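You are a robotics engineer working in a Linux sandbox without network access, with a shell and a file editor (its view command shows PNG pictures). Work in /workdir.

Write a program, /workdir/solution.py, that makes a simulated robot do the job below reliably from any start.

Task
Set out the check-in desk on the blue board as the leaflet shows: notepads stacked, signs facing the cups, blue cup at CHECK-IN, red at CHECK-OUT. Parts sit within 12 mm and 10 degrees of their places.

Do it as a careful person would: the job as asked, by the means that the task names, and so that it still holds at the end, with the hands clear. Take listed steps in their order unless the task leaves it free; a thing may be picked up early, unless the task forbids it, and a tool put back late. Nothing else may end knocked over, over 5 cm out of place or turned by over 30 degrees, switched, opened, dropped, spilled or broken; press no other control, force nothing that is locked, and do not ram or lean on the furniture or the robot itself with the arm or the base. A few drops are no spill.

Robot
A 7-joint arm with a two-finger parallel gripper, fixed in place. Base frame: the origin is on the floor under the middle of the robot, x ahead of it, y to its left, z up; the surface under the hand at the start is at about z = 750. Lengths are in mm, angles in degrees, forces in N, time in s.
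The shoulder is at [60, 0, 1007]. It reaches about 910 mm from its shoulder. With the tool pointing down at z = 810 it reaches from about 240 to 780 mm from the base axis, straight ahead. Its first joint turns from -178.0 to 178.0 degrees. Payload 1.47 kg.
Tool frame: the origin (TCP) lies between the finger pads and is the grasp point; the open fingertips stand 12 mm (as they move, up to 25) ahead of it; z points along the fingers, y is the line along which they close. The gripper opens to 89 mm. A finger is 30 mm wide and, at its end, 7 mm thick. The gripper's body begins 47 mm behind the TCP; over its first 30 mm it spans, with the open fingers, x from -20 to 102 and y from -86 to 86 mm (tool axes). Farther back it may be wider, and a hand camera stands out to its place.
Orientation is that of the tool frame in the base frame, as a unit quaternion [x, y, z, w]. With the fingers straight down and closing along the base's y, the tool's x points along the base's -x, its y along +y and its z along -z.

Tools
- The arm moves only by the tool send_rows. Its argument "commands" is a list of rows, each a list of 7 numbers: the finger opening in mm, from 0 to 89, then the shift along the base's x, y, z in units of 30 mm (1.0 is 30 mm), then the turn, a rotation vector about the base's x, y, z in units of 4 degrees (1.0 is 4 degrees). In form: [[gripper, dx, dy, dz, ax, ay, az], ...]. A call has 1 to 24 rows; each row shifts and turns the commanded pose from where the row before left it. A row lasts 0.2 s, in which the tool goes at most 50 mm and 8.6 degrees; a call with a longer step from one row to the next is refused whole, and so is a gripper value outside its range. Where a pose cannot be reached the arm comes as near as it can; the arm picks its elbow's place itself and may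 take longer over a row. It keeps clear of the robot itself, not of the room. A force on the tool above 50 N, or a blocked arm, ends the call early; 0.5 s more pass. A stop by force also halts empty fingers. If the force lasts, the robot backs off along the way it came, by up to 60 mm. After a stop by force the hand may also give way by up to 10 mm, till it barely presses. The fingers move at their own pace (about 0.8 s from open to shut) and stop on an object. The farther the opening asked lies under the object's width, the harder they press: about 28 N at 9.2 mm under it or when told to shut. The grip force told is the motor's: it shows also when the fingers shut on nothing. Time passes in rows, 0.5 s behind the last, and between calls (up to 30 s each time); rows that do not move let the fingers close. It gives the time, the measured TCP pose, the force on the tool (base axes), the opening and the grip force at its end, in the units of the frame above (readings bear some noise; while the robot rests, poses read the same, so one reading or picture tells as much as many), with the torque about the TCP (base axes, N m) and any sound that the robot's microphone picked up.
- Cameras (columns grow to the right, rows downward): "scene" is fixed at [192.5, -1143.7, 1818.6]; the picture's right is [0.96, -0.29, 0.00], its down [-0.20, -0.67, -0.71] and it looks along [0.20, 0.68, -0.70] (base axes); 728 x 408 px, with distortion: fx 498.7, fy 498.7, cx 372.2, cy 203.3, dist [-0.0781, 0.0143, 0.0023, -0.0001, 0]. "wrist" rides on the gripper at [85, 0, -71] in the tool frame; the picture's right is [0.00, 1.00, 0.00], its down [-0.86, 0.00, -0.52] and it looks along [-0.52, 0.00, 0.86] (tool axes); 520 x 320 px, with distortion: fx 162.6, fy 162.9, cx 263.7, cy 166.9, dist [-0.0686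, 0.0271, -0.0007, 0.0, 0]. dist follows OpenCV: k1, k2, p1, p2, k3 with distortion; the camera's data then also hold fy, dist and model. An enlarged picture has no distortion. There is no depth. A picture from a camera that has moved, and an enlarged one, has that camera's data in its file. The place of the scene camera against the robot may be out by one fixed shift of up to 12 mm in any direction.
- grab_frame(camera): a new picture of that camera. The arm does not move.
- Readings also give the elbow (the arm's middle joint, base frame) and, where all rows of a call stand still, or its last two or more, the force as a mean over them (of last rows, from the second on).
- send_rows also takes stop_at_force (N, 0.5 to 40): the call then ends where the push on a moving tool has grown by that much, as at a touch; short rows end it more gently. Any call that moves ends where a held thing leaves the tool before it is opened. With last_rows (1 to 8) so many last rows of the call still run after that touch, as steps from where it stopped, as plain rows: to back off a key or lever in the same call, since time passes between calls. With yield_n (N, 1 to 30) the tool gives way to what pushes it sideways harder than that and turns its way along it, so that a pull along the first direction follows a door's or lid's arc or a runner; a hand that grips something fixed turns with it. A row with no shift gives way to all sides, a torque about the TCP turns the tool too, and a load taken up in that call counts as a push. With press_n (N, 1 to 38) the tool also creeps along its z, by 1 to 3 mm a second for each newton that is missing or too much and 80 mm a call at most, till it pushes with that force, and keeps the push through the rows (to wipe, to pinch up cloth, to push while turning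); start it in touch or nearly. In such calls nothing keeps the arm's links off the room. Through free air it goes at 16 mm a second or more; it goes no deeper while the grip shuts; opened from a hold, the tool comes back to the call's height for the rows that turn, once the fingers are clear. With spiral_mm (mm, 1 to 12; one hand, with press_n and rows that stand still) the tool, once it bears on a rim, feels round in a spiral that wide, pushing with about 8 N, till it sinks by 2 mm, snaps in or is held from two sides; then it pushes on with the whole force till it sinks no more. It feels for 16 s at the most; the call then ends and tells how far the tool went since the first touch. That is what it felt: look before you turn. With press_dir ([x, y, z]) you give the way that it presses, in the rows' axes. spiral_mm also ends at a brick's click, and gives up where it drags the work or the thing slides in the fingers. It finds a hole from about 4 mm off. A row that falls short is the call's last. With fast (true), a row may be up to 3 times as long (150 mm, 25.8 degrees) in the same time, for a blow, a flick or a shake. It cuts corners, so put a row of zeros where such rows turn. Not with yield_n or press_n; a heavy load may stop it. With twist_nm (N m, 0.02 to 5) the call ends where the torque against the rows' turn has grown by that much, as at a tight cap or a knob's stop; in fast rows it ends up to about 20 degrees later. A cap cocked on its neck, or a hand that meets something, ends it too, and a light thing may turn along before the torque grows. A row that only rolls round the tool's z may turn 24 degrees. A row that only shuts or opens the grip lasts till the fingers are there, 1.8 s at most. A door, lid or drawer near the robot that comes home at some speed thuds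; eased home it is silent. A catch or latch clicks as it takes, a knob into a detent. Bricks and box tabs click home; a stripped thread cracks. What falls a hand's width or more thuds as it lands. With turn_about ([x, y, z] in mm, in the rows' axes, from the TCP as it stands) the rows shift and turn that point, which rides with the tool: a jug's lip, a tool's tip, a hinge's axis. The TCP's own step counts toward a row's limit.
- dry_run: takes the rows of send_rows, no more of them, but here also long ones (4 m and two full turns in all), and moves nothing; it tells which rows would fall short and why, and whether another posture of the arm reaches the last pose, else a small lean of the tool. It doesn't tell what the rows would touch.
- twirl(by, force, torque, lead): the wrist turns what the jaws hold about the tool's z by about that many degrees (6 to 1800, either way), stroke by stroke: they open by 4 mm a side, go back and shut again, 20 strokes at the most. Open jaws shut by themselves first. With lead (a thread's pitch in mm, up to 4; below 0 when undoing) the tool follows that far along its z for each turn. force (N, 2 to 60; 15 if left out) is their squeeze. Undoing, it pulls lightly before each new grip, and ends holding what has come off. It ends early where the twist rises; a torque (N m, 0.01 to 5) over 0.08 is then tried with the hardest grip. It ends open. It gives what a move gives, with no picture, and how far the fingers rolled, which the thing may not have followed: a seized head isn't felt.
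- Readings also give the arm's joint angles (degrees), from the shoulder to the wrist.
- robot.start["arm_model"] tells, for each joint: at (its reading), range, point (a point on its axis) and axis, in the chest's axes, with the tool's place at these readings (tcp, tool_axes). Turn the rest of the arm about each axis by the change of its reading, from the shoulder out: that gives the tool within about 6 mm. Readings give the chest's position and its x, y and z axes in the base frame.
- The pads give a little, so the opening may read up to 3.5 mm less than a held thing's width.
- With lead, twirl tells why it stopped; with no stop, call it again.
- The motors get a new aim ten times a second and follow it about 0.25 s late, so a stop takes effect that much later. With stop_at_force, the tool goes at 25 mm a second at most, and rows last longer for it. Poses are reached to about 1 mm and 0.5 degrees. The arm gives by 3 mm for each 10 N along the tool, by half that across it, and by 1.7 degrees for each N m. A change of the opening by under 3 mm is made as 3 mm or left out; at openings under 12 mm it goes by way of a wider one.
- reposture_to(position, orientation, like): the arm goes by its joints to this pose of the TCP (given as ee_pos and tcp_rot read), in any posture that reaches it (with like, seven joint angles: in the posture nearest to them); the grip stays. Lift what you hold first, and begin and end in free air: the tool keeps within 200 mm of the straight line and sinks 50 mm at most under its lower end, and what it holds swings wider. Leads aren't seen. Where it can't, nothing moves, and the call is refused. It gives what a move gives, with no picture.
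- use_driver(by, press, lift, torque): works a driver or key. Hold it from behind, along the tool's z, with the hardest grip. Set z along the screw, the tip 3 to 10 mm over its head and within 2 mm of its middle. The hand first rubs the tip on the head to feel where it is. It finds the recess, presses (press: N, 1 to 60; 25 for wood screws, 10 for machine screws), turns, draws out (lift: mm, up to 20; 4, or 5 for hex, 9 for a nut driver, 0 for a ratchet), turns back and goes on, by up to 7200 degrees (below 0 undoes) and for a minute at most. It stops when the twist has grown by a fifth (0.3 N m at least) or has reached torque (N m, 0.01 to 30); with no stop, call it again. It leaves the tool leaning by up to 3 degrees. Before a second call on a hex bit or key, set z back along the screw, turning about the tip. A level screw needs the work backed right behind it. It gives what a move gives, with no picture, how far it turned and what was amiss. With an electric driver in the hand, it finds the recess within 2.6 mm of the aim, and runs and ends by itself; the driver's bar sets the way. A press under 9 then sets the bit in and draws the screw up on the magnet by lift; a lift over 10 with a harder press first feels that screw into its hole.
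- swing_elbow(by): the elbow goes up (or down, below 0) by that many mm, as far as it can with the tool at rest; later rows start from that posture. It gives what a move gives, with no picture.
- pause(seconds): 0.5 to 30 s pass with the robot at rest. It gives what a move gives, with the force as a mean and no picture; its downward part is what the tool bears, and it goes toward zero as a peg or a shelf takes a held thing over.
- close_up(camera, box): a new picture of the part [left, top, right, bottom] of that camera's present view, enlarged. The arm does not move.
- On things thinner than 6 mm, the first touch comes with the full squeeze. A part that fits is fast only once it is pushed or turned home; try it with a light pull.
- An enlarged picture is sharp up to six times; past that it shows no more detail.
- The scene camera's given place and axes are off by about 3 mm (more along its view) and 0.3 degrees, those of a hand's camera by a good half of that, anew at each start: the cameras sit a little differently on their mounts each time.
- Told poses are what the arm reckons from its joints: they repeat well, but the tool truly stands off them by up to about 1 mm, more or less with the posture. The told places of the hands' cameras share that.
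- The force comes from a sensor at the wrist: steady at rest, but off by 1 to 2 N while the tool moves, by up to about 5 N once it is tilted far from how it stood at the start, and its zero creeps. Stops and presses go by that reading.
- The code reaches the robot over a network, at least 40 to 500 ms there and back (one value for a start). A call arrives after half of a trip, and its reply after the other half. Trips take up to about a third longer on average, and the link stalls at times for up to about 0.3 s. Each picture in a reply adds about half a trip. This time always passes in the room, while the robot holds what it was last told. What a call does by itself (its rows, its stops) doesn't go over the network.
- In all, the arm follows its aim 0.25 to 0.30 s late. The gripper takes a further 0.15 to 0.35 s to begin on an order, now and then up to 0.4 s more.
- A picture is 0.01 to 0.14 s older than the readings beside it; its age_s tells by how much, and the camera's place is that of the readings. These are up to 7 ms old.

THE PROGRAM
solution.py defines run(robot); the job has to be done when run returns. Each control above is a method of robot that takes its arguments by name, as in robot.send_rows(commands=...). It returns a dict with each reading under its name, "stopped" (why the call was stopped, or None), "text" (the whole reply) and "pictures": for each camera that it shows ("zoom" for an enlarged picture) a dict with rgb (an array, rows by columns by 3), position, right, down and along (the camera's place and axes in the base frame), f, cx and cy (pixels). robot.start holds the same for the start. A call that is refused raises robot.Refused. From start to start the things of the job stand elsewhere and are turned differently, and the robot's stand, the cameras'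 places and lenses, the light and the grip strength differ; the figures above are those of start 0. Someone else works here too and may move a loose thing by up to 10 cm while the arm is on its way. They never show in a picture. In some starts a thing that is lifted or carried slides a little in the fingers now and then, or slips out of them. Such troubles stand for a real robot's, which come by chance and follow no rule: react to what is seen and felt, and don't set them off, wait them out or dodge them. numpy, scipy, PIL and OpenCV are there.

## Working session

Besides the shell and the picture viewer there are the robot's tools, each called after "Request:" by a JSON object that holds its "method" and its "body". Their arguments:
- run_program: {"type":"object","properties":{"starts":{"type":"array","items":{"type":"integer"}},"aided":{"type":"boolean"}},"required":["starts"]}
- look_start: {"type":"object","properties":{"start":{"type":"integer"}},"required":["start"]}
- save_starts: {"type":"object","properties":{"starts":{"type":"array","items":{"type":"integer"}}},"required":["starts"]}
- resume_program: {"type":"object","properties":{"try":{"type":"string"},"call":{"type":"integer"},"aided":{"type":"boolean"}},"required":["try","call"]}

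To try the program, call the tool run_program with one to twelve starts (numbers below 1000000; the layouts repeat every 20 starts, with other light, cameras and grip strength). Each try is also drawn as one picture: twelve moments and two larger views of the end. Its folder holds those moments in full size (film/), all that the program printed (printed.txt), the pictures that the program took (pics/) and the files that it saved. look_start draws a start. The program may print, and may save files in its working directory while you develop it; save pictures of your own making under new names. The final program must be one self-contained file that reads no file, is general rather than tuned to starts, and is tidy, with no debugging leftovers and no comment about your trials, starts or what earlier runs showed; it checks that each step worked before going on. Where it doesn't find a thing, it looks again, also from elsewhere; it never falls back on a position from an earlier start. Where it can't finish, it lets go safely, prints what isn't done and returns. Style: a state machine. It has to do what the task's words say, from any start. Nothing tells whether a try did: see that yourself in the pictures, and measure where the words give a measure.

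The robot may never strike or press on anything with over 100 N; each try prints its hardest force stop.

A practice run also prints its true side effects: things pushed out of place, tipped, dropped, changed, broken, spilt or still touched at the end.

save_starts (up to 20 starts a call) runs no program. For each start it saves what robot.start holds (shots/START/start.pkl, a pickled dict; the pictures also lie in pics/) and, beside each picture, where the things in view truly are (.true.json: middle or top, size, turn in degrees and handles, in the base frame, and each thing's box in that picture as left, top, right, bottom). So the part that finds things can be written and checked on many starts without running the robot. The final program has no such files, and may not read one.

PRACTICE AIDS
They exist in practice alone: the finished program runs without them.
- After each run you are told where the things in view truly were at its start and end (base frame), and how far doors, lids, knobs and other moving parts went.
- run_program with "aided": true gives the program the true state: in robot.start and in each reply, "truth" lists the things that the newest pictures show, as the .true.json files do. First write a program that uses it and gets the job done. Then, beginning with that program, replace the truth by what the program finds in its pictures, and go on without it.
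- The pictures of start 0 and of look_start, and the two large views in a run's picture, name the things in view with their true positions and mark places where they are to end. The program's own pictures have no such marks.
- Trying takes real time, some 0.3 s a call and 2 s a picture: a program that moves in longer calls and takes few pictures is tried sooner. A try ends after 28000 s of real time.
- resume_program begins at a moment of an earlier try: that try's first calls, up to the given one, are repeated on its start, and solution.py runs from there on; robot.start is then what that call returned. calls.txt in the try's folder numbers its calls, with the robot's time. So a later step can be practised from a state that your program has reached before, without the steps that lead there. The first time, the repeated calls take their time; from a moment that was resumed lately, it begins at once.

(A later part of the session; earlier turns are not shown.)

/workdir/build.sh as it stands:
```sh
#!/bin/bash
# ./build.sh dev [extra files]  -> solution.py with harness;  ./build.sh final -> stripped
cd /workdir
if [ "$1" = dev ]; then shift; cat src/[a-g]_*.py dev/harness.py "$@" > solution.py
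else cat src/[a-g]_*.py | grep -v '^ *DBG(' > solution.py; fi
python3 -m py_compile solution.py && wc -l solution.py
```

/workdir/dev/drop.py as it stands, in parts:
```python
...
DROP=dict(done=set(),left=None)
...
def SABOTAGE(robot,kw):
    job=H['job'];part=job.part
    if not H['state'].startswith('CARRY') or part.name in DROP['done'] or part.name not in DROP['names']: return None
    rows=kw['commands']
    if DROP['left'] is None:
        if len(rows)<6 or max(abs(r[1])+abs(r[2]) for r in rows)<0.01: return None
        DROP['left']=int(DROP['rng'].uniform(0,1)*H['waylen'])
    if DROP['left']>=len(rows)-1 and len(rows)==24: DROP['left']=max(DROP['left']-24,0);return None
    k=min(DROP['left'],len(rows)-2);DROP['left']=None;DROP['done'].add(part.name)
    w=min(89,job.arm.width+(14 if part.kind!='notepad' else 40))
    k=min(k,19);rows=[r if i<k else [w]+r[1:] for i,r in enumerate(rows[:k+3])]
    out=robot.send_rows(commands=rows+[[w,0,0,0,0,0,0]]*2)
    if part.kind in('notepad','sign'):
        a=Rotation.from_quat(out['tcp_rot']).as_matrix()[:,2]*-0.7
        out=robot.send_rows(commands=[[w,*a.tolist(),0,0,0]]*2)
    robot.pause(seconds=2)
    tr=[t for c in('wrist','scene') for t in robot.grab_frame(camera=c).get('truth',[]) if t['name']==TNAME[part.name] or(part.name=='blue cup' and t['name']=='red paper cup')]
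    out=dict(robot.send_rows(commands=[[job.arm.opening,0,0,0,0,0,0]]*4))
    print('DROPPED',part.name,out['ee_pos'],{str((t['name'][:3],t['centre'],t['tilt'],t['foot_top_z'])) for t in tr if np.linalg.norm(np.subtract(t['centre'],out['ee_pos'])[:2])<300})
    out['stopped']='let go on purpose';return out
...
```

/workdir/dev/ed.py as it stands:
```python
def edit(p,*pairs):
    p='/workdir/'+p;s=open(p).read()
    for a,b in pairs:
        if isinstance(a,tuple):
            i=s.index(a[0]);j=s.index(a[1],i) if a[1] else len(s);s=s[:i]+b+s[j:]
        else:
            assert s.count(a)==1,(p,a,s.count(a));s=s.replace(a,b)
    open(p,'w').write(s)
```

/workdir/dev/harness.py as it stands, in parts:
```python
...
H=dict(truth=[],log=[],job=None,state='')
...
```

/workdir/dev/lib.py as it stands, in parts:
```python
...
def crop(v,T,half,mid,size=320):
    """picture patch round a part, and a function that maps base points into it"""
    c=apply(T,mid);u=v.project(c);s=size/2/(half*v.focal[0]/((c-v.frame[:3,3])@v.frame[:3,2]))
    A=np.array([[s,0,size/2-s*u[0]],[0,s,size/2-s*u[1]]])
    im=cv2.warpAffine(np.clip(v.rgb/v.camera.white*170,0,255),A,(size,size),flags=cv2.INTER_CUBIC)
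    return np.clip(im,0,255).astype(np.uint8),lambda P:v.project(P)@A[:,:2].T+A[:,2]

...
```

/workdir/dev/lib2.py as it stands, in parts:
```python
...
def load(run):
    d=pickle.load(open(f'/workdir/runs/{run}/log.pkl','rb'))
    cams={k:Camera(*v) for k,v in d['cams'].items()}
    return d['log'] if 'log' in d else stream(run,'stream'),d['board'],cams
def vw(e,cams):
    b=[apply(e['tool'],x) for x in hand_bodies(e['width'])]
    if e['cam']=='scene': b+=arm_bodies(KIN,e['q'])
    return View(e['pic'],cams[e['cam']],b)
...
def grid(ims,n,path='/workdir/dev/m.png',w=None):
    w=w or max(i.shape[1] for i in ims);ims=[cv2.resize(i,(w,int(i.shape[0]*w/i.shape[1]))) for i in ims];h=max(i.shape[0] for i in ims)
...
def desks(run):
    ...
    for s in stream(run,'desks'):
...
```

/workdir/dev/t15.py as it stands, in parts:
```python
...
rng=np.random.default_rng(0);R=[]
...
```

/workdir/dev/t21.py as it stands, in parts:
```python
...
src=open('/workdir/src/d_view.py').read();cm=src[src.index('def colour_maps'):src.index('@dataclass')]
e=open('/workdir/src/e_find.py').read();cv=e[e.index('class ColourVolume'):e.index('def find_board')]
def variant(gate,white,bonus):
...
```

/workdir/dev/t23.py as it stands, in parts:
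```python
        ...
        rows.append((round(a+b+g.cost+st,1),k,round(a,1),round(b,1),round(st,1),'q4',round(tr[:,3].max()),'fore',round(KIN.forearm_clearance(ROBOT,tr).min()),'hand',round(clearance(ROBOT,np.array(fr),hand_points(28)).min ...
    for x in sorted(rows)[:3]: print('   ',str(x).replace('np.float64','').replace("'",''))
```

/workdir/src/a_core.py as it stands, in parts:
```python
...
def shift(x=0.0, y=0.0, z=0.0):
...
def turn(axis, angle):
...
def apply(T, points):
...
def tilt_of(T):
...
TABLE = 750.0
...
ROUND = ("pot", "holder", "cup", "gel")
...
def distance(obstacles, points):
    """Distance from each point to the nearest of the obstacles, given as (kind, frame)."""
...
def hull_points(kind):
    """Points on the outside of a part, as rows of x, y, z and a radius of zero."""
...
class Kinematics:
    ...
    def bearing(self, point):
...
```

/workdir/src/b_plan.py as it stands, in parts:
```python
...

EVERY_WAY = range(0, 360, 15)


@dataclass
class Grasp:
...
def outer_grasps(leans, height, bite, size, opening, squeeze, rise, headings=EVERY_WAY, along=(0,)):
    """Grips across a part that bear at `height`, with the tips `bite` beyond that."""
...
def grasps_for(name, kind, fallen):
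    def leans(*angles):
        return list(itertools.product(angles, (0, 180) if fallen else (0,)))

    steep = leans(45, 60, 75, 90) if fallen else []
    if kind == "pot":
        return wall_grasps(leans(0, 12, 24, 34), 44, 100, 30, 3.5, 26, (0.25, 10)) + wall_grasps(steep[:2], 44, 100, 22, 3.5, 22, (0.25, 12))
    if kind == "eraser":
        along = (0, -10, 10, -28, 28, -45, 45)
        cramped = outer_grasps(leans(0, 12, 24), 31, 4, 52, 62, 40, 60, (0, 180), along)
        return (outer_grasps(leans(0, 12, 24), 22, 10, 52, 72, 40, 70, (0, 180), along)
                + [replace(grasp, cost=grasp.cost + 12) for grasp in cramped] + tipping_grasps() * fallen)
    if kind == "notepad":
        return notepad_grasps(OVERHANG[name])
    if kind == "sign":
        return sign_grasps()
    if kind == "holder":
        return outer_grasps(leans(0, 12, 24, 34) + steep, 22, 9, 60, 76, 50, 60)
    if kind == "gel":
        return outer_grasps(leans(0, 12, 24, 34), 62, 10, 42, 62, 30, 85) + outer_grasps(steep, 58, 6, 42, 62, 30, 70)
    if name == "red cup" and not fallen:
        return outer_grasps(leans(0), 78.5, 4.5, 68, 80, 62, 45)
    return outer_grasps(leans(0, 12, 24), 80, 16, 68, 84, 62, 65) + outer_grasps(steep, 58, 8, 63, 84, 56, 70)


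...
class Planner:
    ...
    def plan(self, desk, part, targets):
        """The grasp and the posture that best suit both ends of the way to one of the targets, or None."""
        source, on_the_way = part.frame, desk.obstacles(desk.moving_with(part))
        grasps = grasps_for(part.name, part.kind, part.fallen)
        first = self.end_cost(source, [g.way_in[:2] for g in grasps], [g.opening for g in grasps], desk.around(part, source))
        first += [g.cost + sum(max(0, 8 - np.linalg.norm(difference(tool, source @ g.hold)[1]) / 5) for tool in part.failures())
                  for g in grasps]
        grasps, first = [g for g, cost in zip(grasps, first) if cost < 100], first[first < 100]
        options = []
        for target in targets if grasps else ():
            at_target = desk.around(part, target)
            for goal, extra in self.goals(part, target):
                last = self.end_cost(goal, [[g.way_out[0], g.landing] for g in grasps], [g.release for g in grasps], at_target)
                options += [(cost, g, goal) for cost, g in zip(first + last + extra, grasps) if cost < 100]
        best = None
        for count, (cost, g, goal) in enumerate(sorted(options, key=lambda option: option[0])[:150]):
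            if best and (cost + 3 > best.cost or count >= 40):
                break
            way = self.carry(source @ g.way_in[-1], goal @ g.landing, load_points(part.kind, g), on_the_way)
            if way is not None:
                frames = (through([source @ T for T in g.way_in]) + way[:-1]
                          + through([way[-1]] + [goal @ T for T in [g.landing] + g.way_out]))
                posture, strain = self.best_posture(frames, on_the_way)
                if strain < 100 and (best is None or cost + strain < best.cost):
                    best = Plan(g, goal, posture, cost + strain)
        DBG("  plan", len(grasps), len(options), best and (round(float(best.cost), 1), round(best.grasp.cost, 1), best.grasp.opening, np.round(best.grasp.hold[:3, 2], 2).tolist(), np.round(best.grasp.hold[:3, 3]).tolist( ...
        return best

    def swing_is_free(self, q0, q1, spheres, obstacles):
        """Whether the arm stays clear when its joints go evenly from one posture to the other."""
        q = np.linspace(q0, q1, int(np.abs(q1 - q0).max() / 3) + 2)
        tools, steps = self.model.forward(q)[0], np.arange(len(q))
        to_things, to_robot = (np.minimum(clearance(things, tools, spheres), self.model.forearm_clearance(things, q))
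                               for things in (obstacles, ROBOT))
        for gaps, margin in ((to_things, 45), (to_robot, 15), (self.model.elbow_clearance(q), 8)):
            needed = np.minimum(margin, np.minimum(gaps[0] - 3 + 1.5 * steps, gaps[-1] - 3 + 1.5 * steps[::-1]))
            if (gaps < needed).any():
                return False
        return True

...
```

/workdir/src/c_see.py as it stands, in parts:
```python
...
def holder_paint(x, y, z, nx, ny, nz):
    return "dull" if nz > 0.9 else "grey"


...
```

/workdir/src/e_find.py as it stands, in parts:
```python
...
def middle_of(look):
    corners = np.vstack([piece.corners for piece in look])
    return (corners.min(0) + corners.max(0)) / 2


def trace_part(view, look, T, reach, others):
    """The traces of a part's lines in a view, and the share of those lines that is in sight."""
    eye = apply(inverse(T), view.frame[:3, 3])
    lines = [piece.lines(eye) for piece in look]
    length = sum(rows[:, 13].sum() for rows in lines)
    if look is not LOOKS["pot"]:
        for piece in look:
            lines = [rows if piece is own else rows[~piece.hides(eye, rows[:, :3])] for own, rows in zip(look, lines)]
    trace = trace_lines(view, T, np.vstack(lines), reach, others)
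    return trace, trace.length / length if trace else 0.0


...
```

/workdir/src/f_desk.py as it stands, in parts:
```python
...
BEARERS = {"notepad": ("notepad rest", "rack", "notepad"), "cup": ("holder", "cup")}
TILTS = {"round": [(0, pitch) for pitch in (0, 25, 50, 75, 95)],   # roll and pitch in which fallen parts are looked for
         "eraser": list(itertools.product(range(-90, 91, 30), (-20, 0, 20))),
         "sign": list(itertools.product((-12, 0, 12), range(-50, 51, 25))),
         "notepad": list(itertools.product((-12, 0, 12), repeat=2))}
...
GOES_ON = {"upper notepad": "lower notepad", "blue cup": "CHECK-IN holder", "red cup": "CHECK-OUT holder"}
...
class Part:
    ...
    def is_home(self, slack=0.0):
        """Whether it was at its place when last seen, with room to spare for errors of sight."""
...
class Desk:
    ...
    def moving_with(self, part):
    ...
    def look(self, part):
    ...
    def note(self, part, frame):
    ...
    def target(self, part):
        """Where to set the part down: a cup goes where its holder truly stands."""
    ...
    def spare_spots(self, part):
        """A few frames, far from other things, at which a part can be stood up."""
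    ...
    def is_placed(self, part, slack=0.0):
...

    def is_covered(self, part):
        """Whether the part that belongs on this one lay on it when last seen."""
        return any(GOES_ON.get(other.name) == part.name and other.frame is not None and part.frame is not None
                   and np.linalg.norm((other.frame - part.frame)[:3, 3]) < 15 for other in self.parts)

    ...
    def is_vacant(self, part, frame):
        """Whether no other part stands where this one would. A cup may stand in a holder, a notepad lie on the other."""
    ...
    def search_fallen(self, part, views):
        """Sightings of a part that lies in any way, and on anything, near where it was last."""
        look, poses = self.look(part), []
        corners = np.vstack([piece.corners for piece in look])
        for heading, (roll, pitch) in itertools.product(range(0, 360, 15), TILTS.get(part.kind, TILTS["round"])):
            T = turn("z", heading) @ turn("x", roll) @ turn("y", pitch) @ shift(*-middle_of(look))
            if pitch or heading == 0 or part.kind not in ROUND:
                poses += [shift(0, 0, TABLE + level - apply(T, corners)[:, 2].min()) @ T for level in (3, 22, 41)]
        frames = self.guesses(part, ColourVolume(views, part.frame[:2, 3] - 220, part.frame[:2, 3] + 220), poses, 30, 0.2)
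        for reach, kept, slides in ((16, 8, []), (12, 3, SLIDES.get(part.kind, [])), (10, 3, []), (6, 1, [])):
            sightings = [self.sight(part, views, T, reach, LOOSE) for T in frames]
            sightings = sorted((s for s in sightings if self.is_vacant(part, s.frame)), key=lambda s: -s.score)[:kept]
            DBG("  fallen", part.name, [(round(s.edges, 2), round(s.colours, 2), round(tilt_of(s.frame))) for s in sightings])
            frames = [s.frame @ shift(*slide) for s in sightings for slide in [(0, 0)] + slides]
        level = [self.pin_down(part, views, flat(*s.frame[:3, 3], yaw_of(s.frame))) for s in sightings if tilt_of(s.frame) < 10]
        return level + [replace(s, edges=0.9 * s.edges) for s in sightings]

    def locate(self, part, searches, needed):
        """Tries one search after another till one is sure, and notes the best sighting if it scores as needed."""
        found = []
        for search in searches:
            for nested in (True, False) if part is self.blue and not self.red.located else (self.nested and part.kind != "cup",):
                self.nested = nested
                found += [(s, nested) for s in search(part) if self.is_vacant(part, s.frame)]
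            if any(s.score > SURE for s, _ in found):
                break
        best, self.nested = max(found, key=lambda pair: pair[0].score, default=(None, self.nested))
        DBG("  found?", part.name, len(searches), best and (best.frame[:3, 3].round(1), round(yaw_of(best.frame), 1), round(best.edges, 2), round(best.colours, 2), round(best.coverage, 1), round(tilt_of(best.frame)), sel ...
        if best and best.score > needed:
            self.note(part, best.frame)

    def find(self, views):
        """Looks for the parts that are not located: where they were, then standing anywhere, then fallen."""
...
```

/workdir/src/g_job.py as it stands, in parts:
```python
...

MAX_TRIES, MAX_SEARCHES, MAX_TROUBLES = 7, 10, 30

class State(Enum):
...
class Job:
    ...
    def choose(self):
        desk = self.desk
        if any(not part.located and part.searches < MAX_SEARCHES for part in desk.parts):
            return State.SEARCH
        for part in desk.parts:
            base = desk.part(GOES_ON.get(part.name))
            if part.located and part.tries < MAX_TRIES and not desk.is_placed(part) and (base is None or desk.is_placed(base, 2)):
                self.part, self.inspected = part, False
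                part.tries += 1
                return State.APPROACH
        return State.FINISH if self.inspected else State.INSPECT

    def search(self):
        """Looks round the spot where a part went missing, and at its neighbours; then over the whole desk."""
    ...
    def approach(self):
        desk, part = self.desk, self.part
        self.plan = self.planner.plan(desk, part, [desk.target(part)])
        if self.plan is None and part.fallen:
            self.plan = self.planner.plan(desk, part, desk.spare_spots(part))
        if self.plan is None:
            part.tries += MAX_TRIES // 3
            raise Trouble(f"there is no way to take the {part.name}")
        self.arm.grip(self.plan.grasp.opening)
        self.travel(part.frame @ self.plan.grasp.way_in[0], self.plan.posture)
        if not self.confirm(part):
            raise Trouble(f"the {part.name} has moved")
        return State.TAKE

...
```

```bash
cd /workdir/dev && grep -h 'found? CHECK-IN holder\|fallen CHECK-IN holder' ../runs/019_start1{06,09,10}/printed.txt | cut -c1-200 | awk 'NR<40' | grep -v '1 None' | cut -c1-170; cat > t32.py <<'E'
from cases import *
ims=[];C=[]
for s,name,P in((106,'CHECK-IN holder',(406,-16,786)),(110,'CHECK-IN holder',(410,-20,786)),(109,'CHECK-IN holder',(726,-32,765)),(111,'CHECK-OUT holder',(498,-144,785))):
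    L,B,cams=load(f'019_start{s}');i=[k for k,e in enumerate(L) if e['tag']=='SEARCH '+name][0]
    es=[];
    for e in L[i:]:
        if e['tag']!=L[i]['tag']: break
        es.append(e)
        if e['cam']=='scene': break
    C.append((s,name,P,es,cams))
    ims+=([crop(vw(e,cams),shift(*P),70,np.zeros(3),220)[0] for e in es]+[np.zeros((220,220,3),np.uint8)]*5)[:5]
pickle.dump(C,open('cases19.pkl','wb'));grid(ims,5)
E
python3 t32.py
```

```text
  found? CHECK-IN holder 3 (([715.2,  -7.9, 749.9]), (-0.0), (0.59), 0.97, (7.6), 0, False) ERR [ 0.2 -0.9 -0.1  0. ]
  found? CHECK-IN holder 1 (([398.5,  -3.3, 756. ]), (8.9), (0.13), 0.62, (3.9), 0, True) ERR [-7.5 12.7 11.   0. ] tilt 86
  fallen CHECK-IN holder [((0.56), 0.69, 88), ((0.46), 0.66, 98), ((0.22), 0.87, 86), ((0.22), 0.86, 85), ((0.25), 0.66, 16), ((0.23), 0.72, 86), ((0.26), 0.61, 29), ((0.
  fallen CHECK-IN holder [((0.59), 0.69, 86), ((0.49), 0.65, 101), ((0.24), 0.87, 86)]
  fallen CHECK-IN holder [((0.59), 0.69, 86), ((0.47), 0.65, 101), ((0.24), 0.87, 86)]
  fallen CHECK-IN holder [((0.6), 0.68, 86)]
  found? CHECK-IN holder 3 (([421.4, -14.4, 785.2]), (-131.6), (0.54), 0.68, (3.4), 86, True) ERR [15.4  1.6 40.2  0. ] tilt 86
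  found? CHECK-IN holder 1 (([421.5, -14.4, 785.1]), (-130.6), (0.61), 0.67, (3.7), 86, True) ERR [15.5  1.6 40.1  0. ] tilt 86
  fallen CHECK-IN holder [((0.43), 0.6, 98), ((0.39), 0.59, 104), ((0.36), 0.63, 87), ((0.32), 0.65, 106), ((0.29), 0.62, 33), ((0.26), 0.65, 20), ((0.26), 0.64, 25), ((0
  fallen CHECK-IN holder [((0.49), 0.65, 94), ((0.45), 0.59, 97), ((0.4), 0.59, 102)]
  fallen CHECK-IN holder [((0.49), 0.64, 94), ((0.44), 0.61, 99), ((0.44), 0.59, 98)]
  fallen CHECK-IN holder [((0.48), 0.65, 94)]
  found? CHECK-IN holder 3 (([421.5, -14.4, 785.1]), (-130.6), (0.61), 0.67, (3.7), 86, True) ERR [15.5  1.6 40.1  0. ] tilt 86
  found? CHECK-IN holder 1 (([421.3, -14.3, 785.2]), (-129.4), (0.6), 0.61, (3.7), 86, True) ERR [15.3  1.7 40.2  0. ] tilt 86
  fallen CHECK-IN holder [((0.39), 0.52, 102), ((0.24), 0.75, 94), ((0.33), 0.52, 78), ((0.31), 0.56, 107), ((0.3), 0.55, 34), ((0.25), 0.61, 13), ((0.23), 0.66, 95), ((0
  fallen CHECK-IN holder [((0.43), 0.54, 99), ((0.38), 0.53, 81), ((0.23), 0.75, 94)]
  fallen CHECK-IN holder [((0.46), 0.57, 94), ((0.37), 0.55, 85), ((0.24), 0.75, 94)]
  fallen CHECK-IN holder [((0.47), 0.56, 94)]
  found? CHECK-IN holder 3 (([421.3, -14.3, 785.2]), (-129.4), (0.6), 0.61, (3.7), 86, True) ERR [15.3  1.7 40.2  0. ] tilt 86
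  found? CHECK-IN holder 1 (([421.9, -14.4, 785.4]), (-126.5), (0.58), 0.89, (1.0), 86, False) ERR [15.9  1.6 40.4  0. ] tilt 86
  found? CHECK-IN holder 3 (([713.5, -19.4, 750.3]), (-0.0), (0.6), 0.97, (7.9), 0, False) ERR [ 0.5 -0.4  0.3  0. ]
  found? CHECK-IN holder 1 (([596.4, -30.9, 791.4]), (3.4), (0.16), 0.01, (5.0), 0, True) ERR [-129.6    1.1   41.4    0. ] tilt 180
  fallen CHECK-IN holder [((0.41), 0.75, 59), ((0.46), 0.53, 4), ((0.41), 0.56, 90), ((0.42), 0.54, 57), ((0.36), 0.62, 90), ((0.33), 0.63, 78), ((0.29), 0.67, 88), ((0.3
  fallen CHECK-IN holder [((0.47), 0.59, 90), ((0.47), 0.53, 5), ((0.44), 0.53, 88)]
  fallen CHECK-IN holder [((0.44), 0.6, 90), ((0.46), 0.57, 89), ((0.47), 0.53, 4)]
  fallen CHECK-IN holder [((0.47), 0.6, 89)]
  found? CHECK-IN holder 3 (([ 774.5, -225.8,  806.9]), (6.1), (0.42), 0.6, (1.5), 89, True) ERR [ 57.5 -55.8  56.9   0. ]
  found? CHECK-IN holder 1 (([604.5, -31.1, 791.5]), (3.4), (0.15), 0.01, (13.0), 0, True) ERR [-121.5    0.9   41.5    0. ] tilt 180
  fallen CHECK-IN holder [((0.47), 0.51, 5), ((0.28), 0.67, 99), ((0.3), 0.63, 92), ((0.28), 0.67, 81), ((0.27), 0.61, 86), ((0.25), 0.63, 56), ((0.22), 0.7, 70), ((0.24)
  fallen CHECK-IN holder [((0.38), 0.67, 103), ((0.47), 0.51, 5), ((0.32), 0.63, 101)]
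  fallen CHECK-IN holder [((0.4), 0.66, 102), ((0.47), 0.51, 5), ((0.32), 0.62, 102)]
  fallen CHECK-IN holder [((0.4), 0.62, 99)]
  found? CHECK-IN holder 3 (([ 871.5, -581.2,  750. ]), (0.0), (0.38), 0.91, (1.0), 0, True) ERR [ 154.5 -411.2    0.     0. ]
  found? CHECK-IN holder 1 (([ 867.3, -581.2,  750. ]), (-0.0), (0.22), 0.54, (2.0), 0, True) ERR [ 150.3 -411.2    0.     0. ]
  fallen CHECK-IN holder [((0.34), 0.87, 80), ((0.3), 0.87, 90), ((0.29), 0.87, 71), ((0.29), 0.88, 84), ((0.29), 0.82, 105), ((0.28), 0.82, 32), ((0.26), 0.87, 85), ((0.
  fallen CHECK-IN holder [((0.34), 0.87, 80), ((0.32), 0.86, 86), ((0.31), 0.87, 74)]
  fallen CHECK-IN holder [((0.36), 0.88, 82), ((0.35), 0.88, 80), ((0.28), 0.87, 72)]
```

View /workdir/dev/m.png

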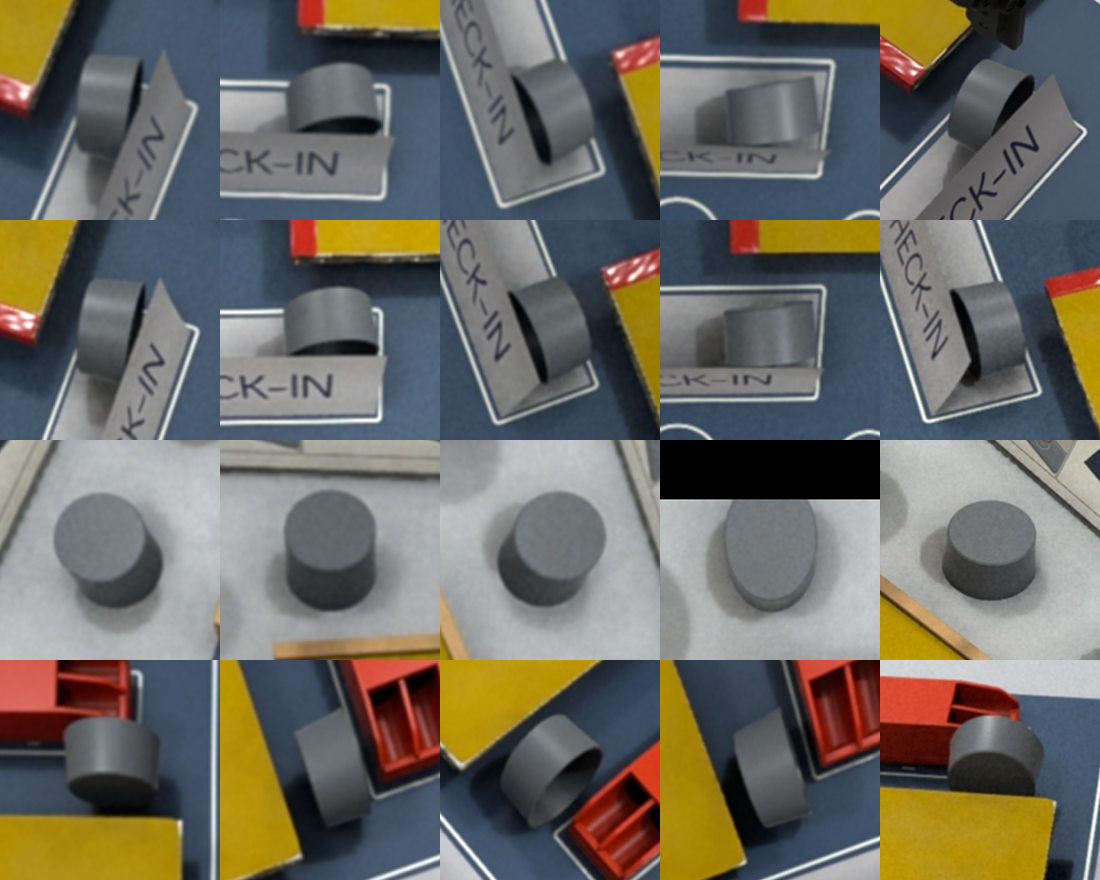

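```bash
cd /workdir && cat > /tmp/e.py <<'E'
import sys;sys.path.insert(0,'dev')
from ed import edit
edit('src/b_plan.py',
('''    steep = leans(45, 60, 75, 90) if fallen else []
''','''    steep = leans(45, 60, 75, 90) if fallen else []
    from_below = leans(90, 105, 120, 135) if fallen else []
'''),
('''        return outer_grasps(leans(0, 12, 24, 34) + steep, 22, 9, 60, 76, 50, 60)
''','''        return (outer_grasps(leans(0, 12, 24, 34) + steep, 22, 9, 60, 76, 50, 60)
                + outer_grasps(from_below, 9, 7, 57, 72, 46, 60))
'''),
('''    return outer_grasps(leans(0, 12, 24), 80, 16, 68, 84, 62, 65) + outer_grasps(steep, 58, 8, 63, 84, 56, 70)
''','''    return (outer_grasps(leans(0, 12, 24), 80, 16, 68, 84, 62, 65) + outer_grasps(steep, 58, 8, 63, 84, 56, 70)
            + outer_grasps(from_below, 22, 8, 53, 72, 47, 60))
'''),
('''        grasps = grasps_for(part.name, part.kind, part.fallen)
''','''        grasps = grasps_for(part.name, part.kind, part.fallen)
        if any(tilt_of(target) > 45 for target in targets):
            grasps = [replace(g, way_out=g.way_in[:1]) for g in grasps]
'''),
('''    def swing_is_free(''','''    def next_move(self, desk, part):
        """A plan that takes the part to its place; else stands it up in the open; else lays it down in the open."""
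        choices = [[desk.target(part)]] if desk.is_ready_for(part) else []
        if part.fallen or not choices:
            choices.append(desk.spare_spots(part))
        if part.fallen and part.kind in ROUND:
            choices += [[lying(desk.look(part), spot @ turn("z", self.model.bearing(spot[:3, 3]) + heading))]
                        for heading in (180, 90, -90, 0) for spot in choices[-1][:2]]
        return next(filter(None, (self.plan(desk, part, targets) for targets in choices)), None)

    def swing_is_free('''))
edit('src/e_find.py',
('''def trace_part(''','''def resting(look, attitude):
    """The frame of a part that is turned so, with its middle over the origin and its lowest point level with it."""
    T = attitude @ shift(*-middle_of(look))
    return shift(0, 0, -min(apply(T, piece.corners)[:, 2].min() for piece in look)) @ T


def lying(look, spot):
    return spot @ resting(look, turn("y", 86))


def trace_part('''))
edit('src/c_see.py',
('''    return "dull" if nz > 0.9 else "grey"
''','''    return "dull" if nz > 0.9 else "grey" if nz > -0.9 else None
'''))
edit('src/f_desk.py',
('''(0, 25, 50, 75, 95)],''','''(0, 25, 50, 75, 95, 180)],'''),
('''        corners = np.vstack([piece.corners for piece in look])
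        for heading, (roll, pitch) in itertools.product(range(0, 360, 15), TILTS.get(part.kind, TILTS["round"])):
            T = turn("z", heading) @ turn("x", roll) @ turn("y", pitch) @ shift(*-middle_of(look))
            if pitch or heading == 0 or part.kind not in ROUND:
                poses += [shift(0, 0, TABLE + level - apply(T, corners)[:, 2].min()) @ T for level in (3, 22, 41)]
''','''        for heading, (roll, pitch) in itertools.product(range(0, 360, 15), TILTS.get(part.kind, TILTS["round"])):
            if pitch % 180 or heading == 0 or part.kind not in ROUND:
                T = resting(look, turn("z", heading) @ turn("x", roll) @ turn("y", pitch))
                poses += [shift(0, 0, TABLE + level) @ T for level in (3, 22, 41)]
'''),
('''for s in search(part) if self.is_vacant(part, s.frame)]''','''for s in search(part) if s.coverage > 1.4 and self.is_vacant(part, s.frame)]'''),
('''    def is_covered(self, part):''','''    def has_base(self, part):
        return part.name not in GOES_ON or self.is_placed(self.part(GOES_ON[part.name]), 2)

    def blocker(self, part):
        """A stray part that is in the way at this one's place, or None."""
        hull = apply(part.place, hull_points(part.kind)[:, :3])
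        strays = [other for other in self.parts if other.located and not other.is_home(2) and other not in self.moving_with(part)]
        return next((other for other in strays if distance([(other.kind, other.frame)], hull).min() < 3), None)

    def is_ready_for(self, part):
        return self.has_base(part) and self.blocker(part) is None

    def is_covered(self, part):'''))
edit('src/g_job.py',
('''            base = desk.part(GOES_ON.get(part.name))
            if part.located and part.tries < MAX_TRIES and not desk.is_placed(part) and (base is None or desk.is_placed(base, 2)):
                self.part, self.inspected = part, False
                part.tries += 1
                return State.APPROACH
''','''            if part.located and not desk.is_placed(part) and desk.has_base(part):
                part = desk.blocker(part) or part
                if part.tries < MAX_TRIES:
                    self.part, self.inspected = part, False
                    part.tries += 1
                    return State.APPROACH
'''),
('''        self.plan = self.planner.plan(desk, part, [desk.target(part)])
        if self.plan is None and part.fallen:
            self.plan = self.planner.plan(desk, part, desk.spare_spots(part))
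''','''        self.plan = self.planner.next_move(desk, part)
'''))
E
python3 /tmp/e.py; cd dev; cat > t33.py <<'E'
from cases import *
P=Planner(KIN)
for s,name,Pt,es,cams in pickle.load(open('cases19.pkl','rb')):
    tag,desk,st=[x for x in desks(f'019_start{s}') if x[0]=='SEARCH '+name][0];p=desk.part(name)
    S.DBG=lambda *a:None
    t0=time.time();desk.find([vw(e,cams) for e in es]);S.DBG=lambda *a:print(*[str(x).replace('np.float64','') for x in a])
    print(s,p.located,apply(p.frame,(0,0,15.5)).round(),Pt,round(tilt_of(p.frame)),round(time.time()-t0))
    for i in range(4):
        t0=time.time();pl=P.next_move(desk,p)
        if not pl: break
        print('   ->',pl.goal[:3,3].round(),round(tilt_of(pl.goal)),round(time.time()-t0));desk.note(p,pl.goal)
        if p.is_home(): break
E
OMP_NUM_THREADS=1 python3 t33.py
```

```text
106 True [406. -17. 786.] (406, -16, 786) 86 5
  plan 2 0 None
  plan 2 0 None
  plan 2 2 (31.6, 13.1, 72, [0.84, -0.48, 0.26], [-12.0, 7.0, 5.0], [-16.0, 17.0, -0.0, 117.0, 17.0, 77.0, -37.0], [529.0, 257.0, 778.0])
   -> [529. 257. 778.] 86 1
  plan 51 74 (23.2, 4.2, 76, [0.48, -0.28, -0.83], [-5.0, 3.0, 31.0], [29.0, 30.0, 0.0, 161.0, 0.0, -63.0, 0.0], [305.0, 49.0, 756.0])
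   -> [305.  49. 756.] 0 5
110 True [409. -19. 787.] (410, -20, 786) 86 4
  plan 4 0 None
  plan 4 0 None
  plan 4 8 (28.7, 11.2, 72, [0.87, -0.5, -0.0], [-12.0, 7.0, 9.0], [-24.0, 6.0, -0.0, 132.0, 29.0, 65.0, -46.0], [536.0, 269.0, 778.0])
   -> [536. 269. 778.] 86 1
  plan 52 95 (19.4, 4.2, 76, [0.48, -0.28, -0.83], [-5.0, 3.0, 31.0], [30.0, 30.0, 0.0, 159.0, 0.0, -61.0, 0.0], [304.0, 50.0, 756.0])
   -> [304.  50. 756.] 0 7
109 True [726. -32. 765.] (726, -32, 765) 178 3
  plan 9 0 None
  plan 9 0 None
  plan 9 2 None
  plan 9 0 None
  plan 9 1 (35.3, 15.0, 72, [-0.22, 0.84, 0.5], [3.0, -12.0, 2.0], [-26.0, 53.0, 1.0, 77.0, 61.0, 73.0, -126.0], [539.0, 265.0, 778.0])
   -> [539. 265. 778.] 86 3
  plan 54 136 (6.5, 3.0, 76, [0.0, 0.41, -0.91], [-0.0, -5.0, 32.0], [60.0, 53.0, -2.0, 81.0, -50.0, 88.0, 140.0], [306.0, 51.0, 756.0])
   -> [306.  51. 756.] 0 1
111 True [ 496. -145.  787.] (498, -144, 785) 86 4
  plan 53 46 (31.4, 5.6, 76, [0.68, 0.18, -0.71], [-8.0, -2.0, 30.0], [-42.0, 24.0, -1.0, 112.0, 40.0, 72.0, 18.0], [303.0, -151.0, 756.0])
   -> [ 303. -151.  756.] 0 3
```

```bash
cd /workdir && cat > /tmp/e.py <<'E'
import sys;sys.path.insert(0,'dev')
from ed import edit
edit('src/b_plan.py',
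('leans(90, 105, 120, 135) if','leans(90, 105, 120, 135, 155) if'),
('''            choices += [[lying(desk.look(part), spot @ turn("z", self.model.bearing(spot[:3, 3]) + heading))]
                        for heading in (180, 90, -90, 0) for spot in choices[-1][:2]]
''','''            attitudes = [(heading, LYING) for heading in (180, 90, -90, 0)] + [(0, 180)] * int(tilt_of(part.frame) > 135)
            choices += [[spot @ resting(desk.look(part), turn("z", self.model.bearing(spot[:3, 3]) + heading) @ turn("y", tilt))]
                        for heading, tilt in attitudes for spot in choices[-1][:2]]
'''),
('''EVERY_WAY = range(0, 360, 15)
''','''EVERY_WAY = range(0, 360, 15)
LYING = 86   # the tilt of a slightly tapered part on its side
'''))
edit('src/e_find.py',
('''def lying(look, spot):
    return spot @ resting(look, turn("y", 86))


''',''))
edit('src/g_job.py',('MAX_TRIES, MAX_SEARCHES, MAX_TROUBLES = 7, 10, 30','MAX_TRIES, MAX_SEARCHES, MAX_TROUBLES = 10, 12, 30'))
edit('dev/drop.py',
("part.name in DROP['done'] or part.name not in DROP['names']","part.name not in DROP['names'] or part.fallen or np.linalg.norm((part.frame-job.plan.goal)[:2,3])<150"),
("DROP['done'].add(part.name)","DROP['names'].remove(part.name)"),
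("int(DROP['rng'].uniform(0,1)*H['waylen'])","int(DROP['rng'].uniform(0.1,0.9)*H['waylen'])"))
E
python3 /tmp/e.py; cat > dev/drop_h.py <<'E'
def CHOOSE_DROPS(rng): return ['CHECK-IN holder','CHECK-OUT holder']*2+list(rng.choice(['eraser','pen pot','hand gel','blue cup','CHECK-IN sign','CHECK-OUT sign'],1))
E
./build.sh dev dev/drop.py dev/drop_h.py
```

```text
1968 solution.py
```

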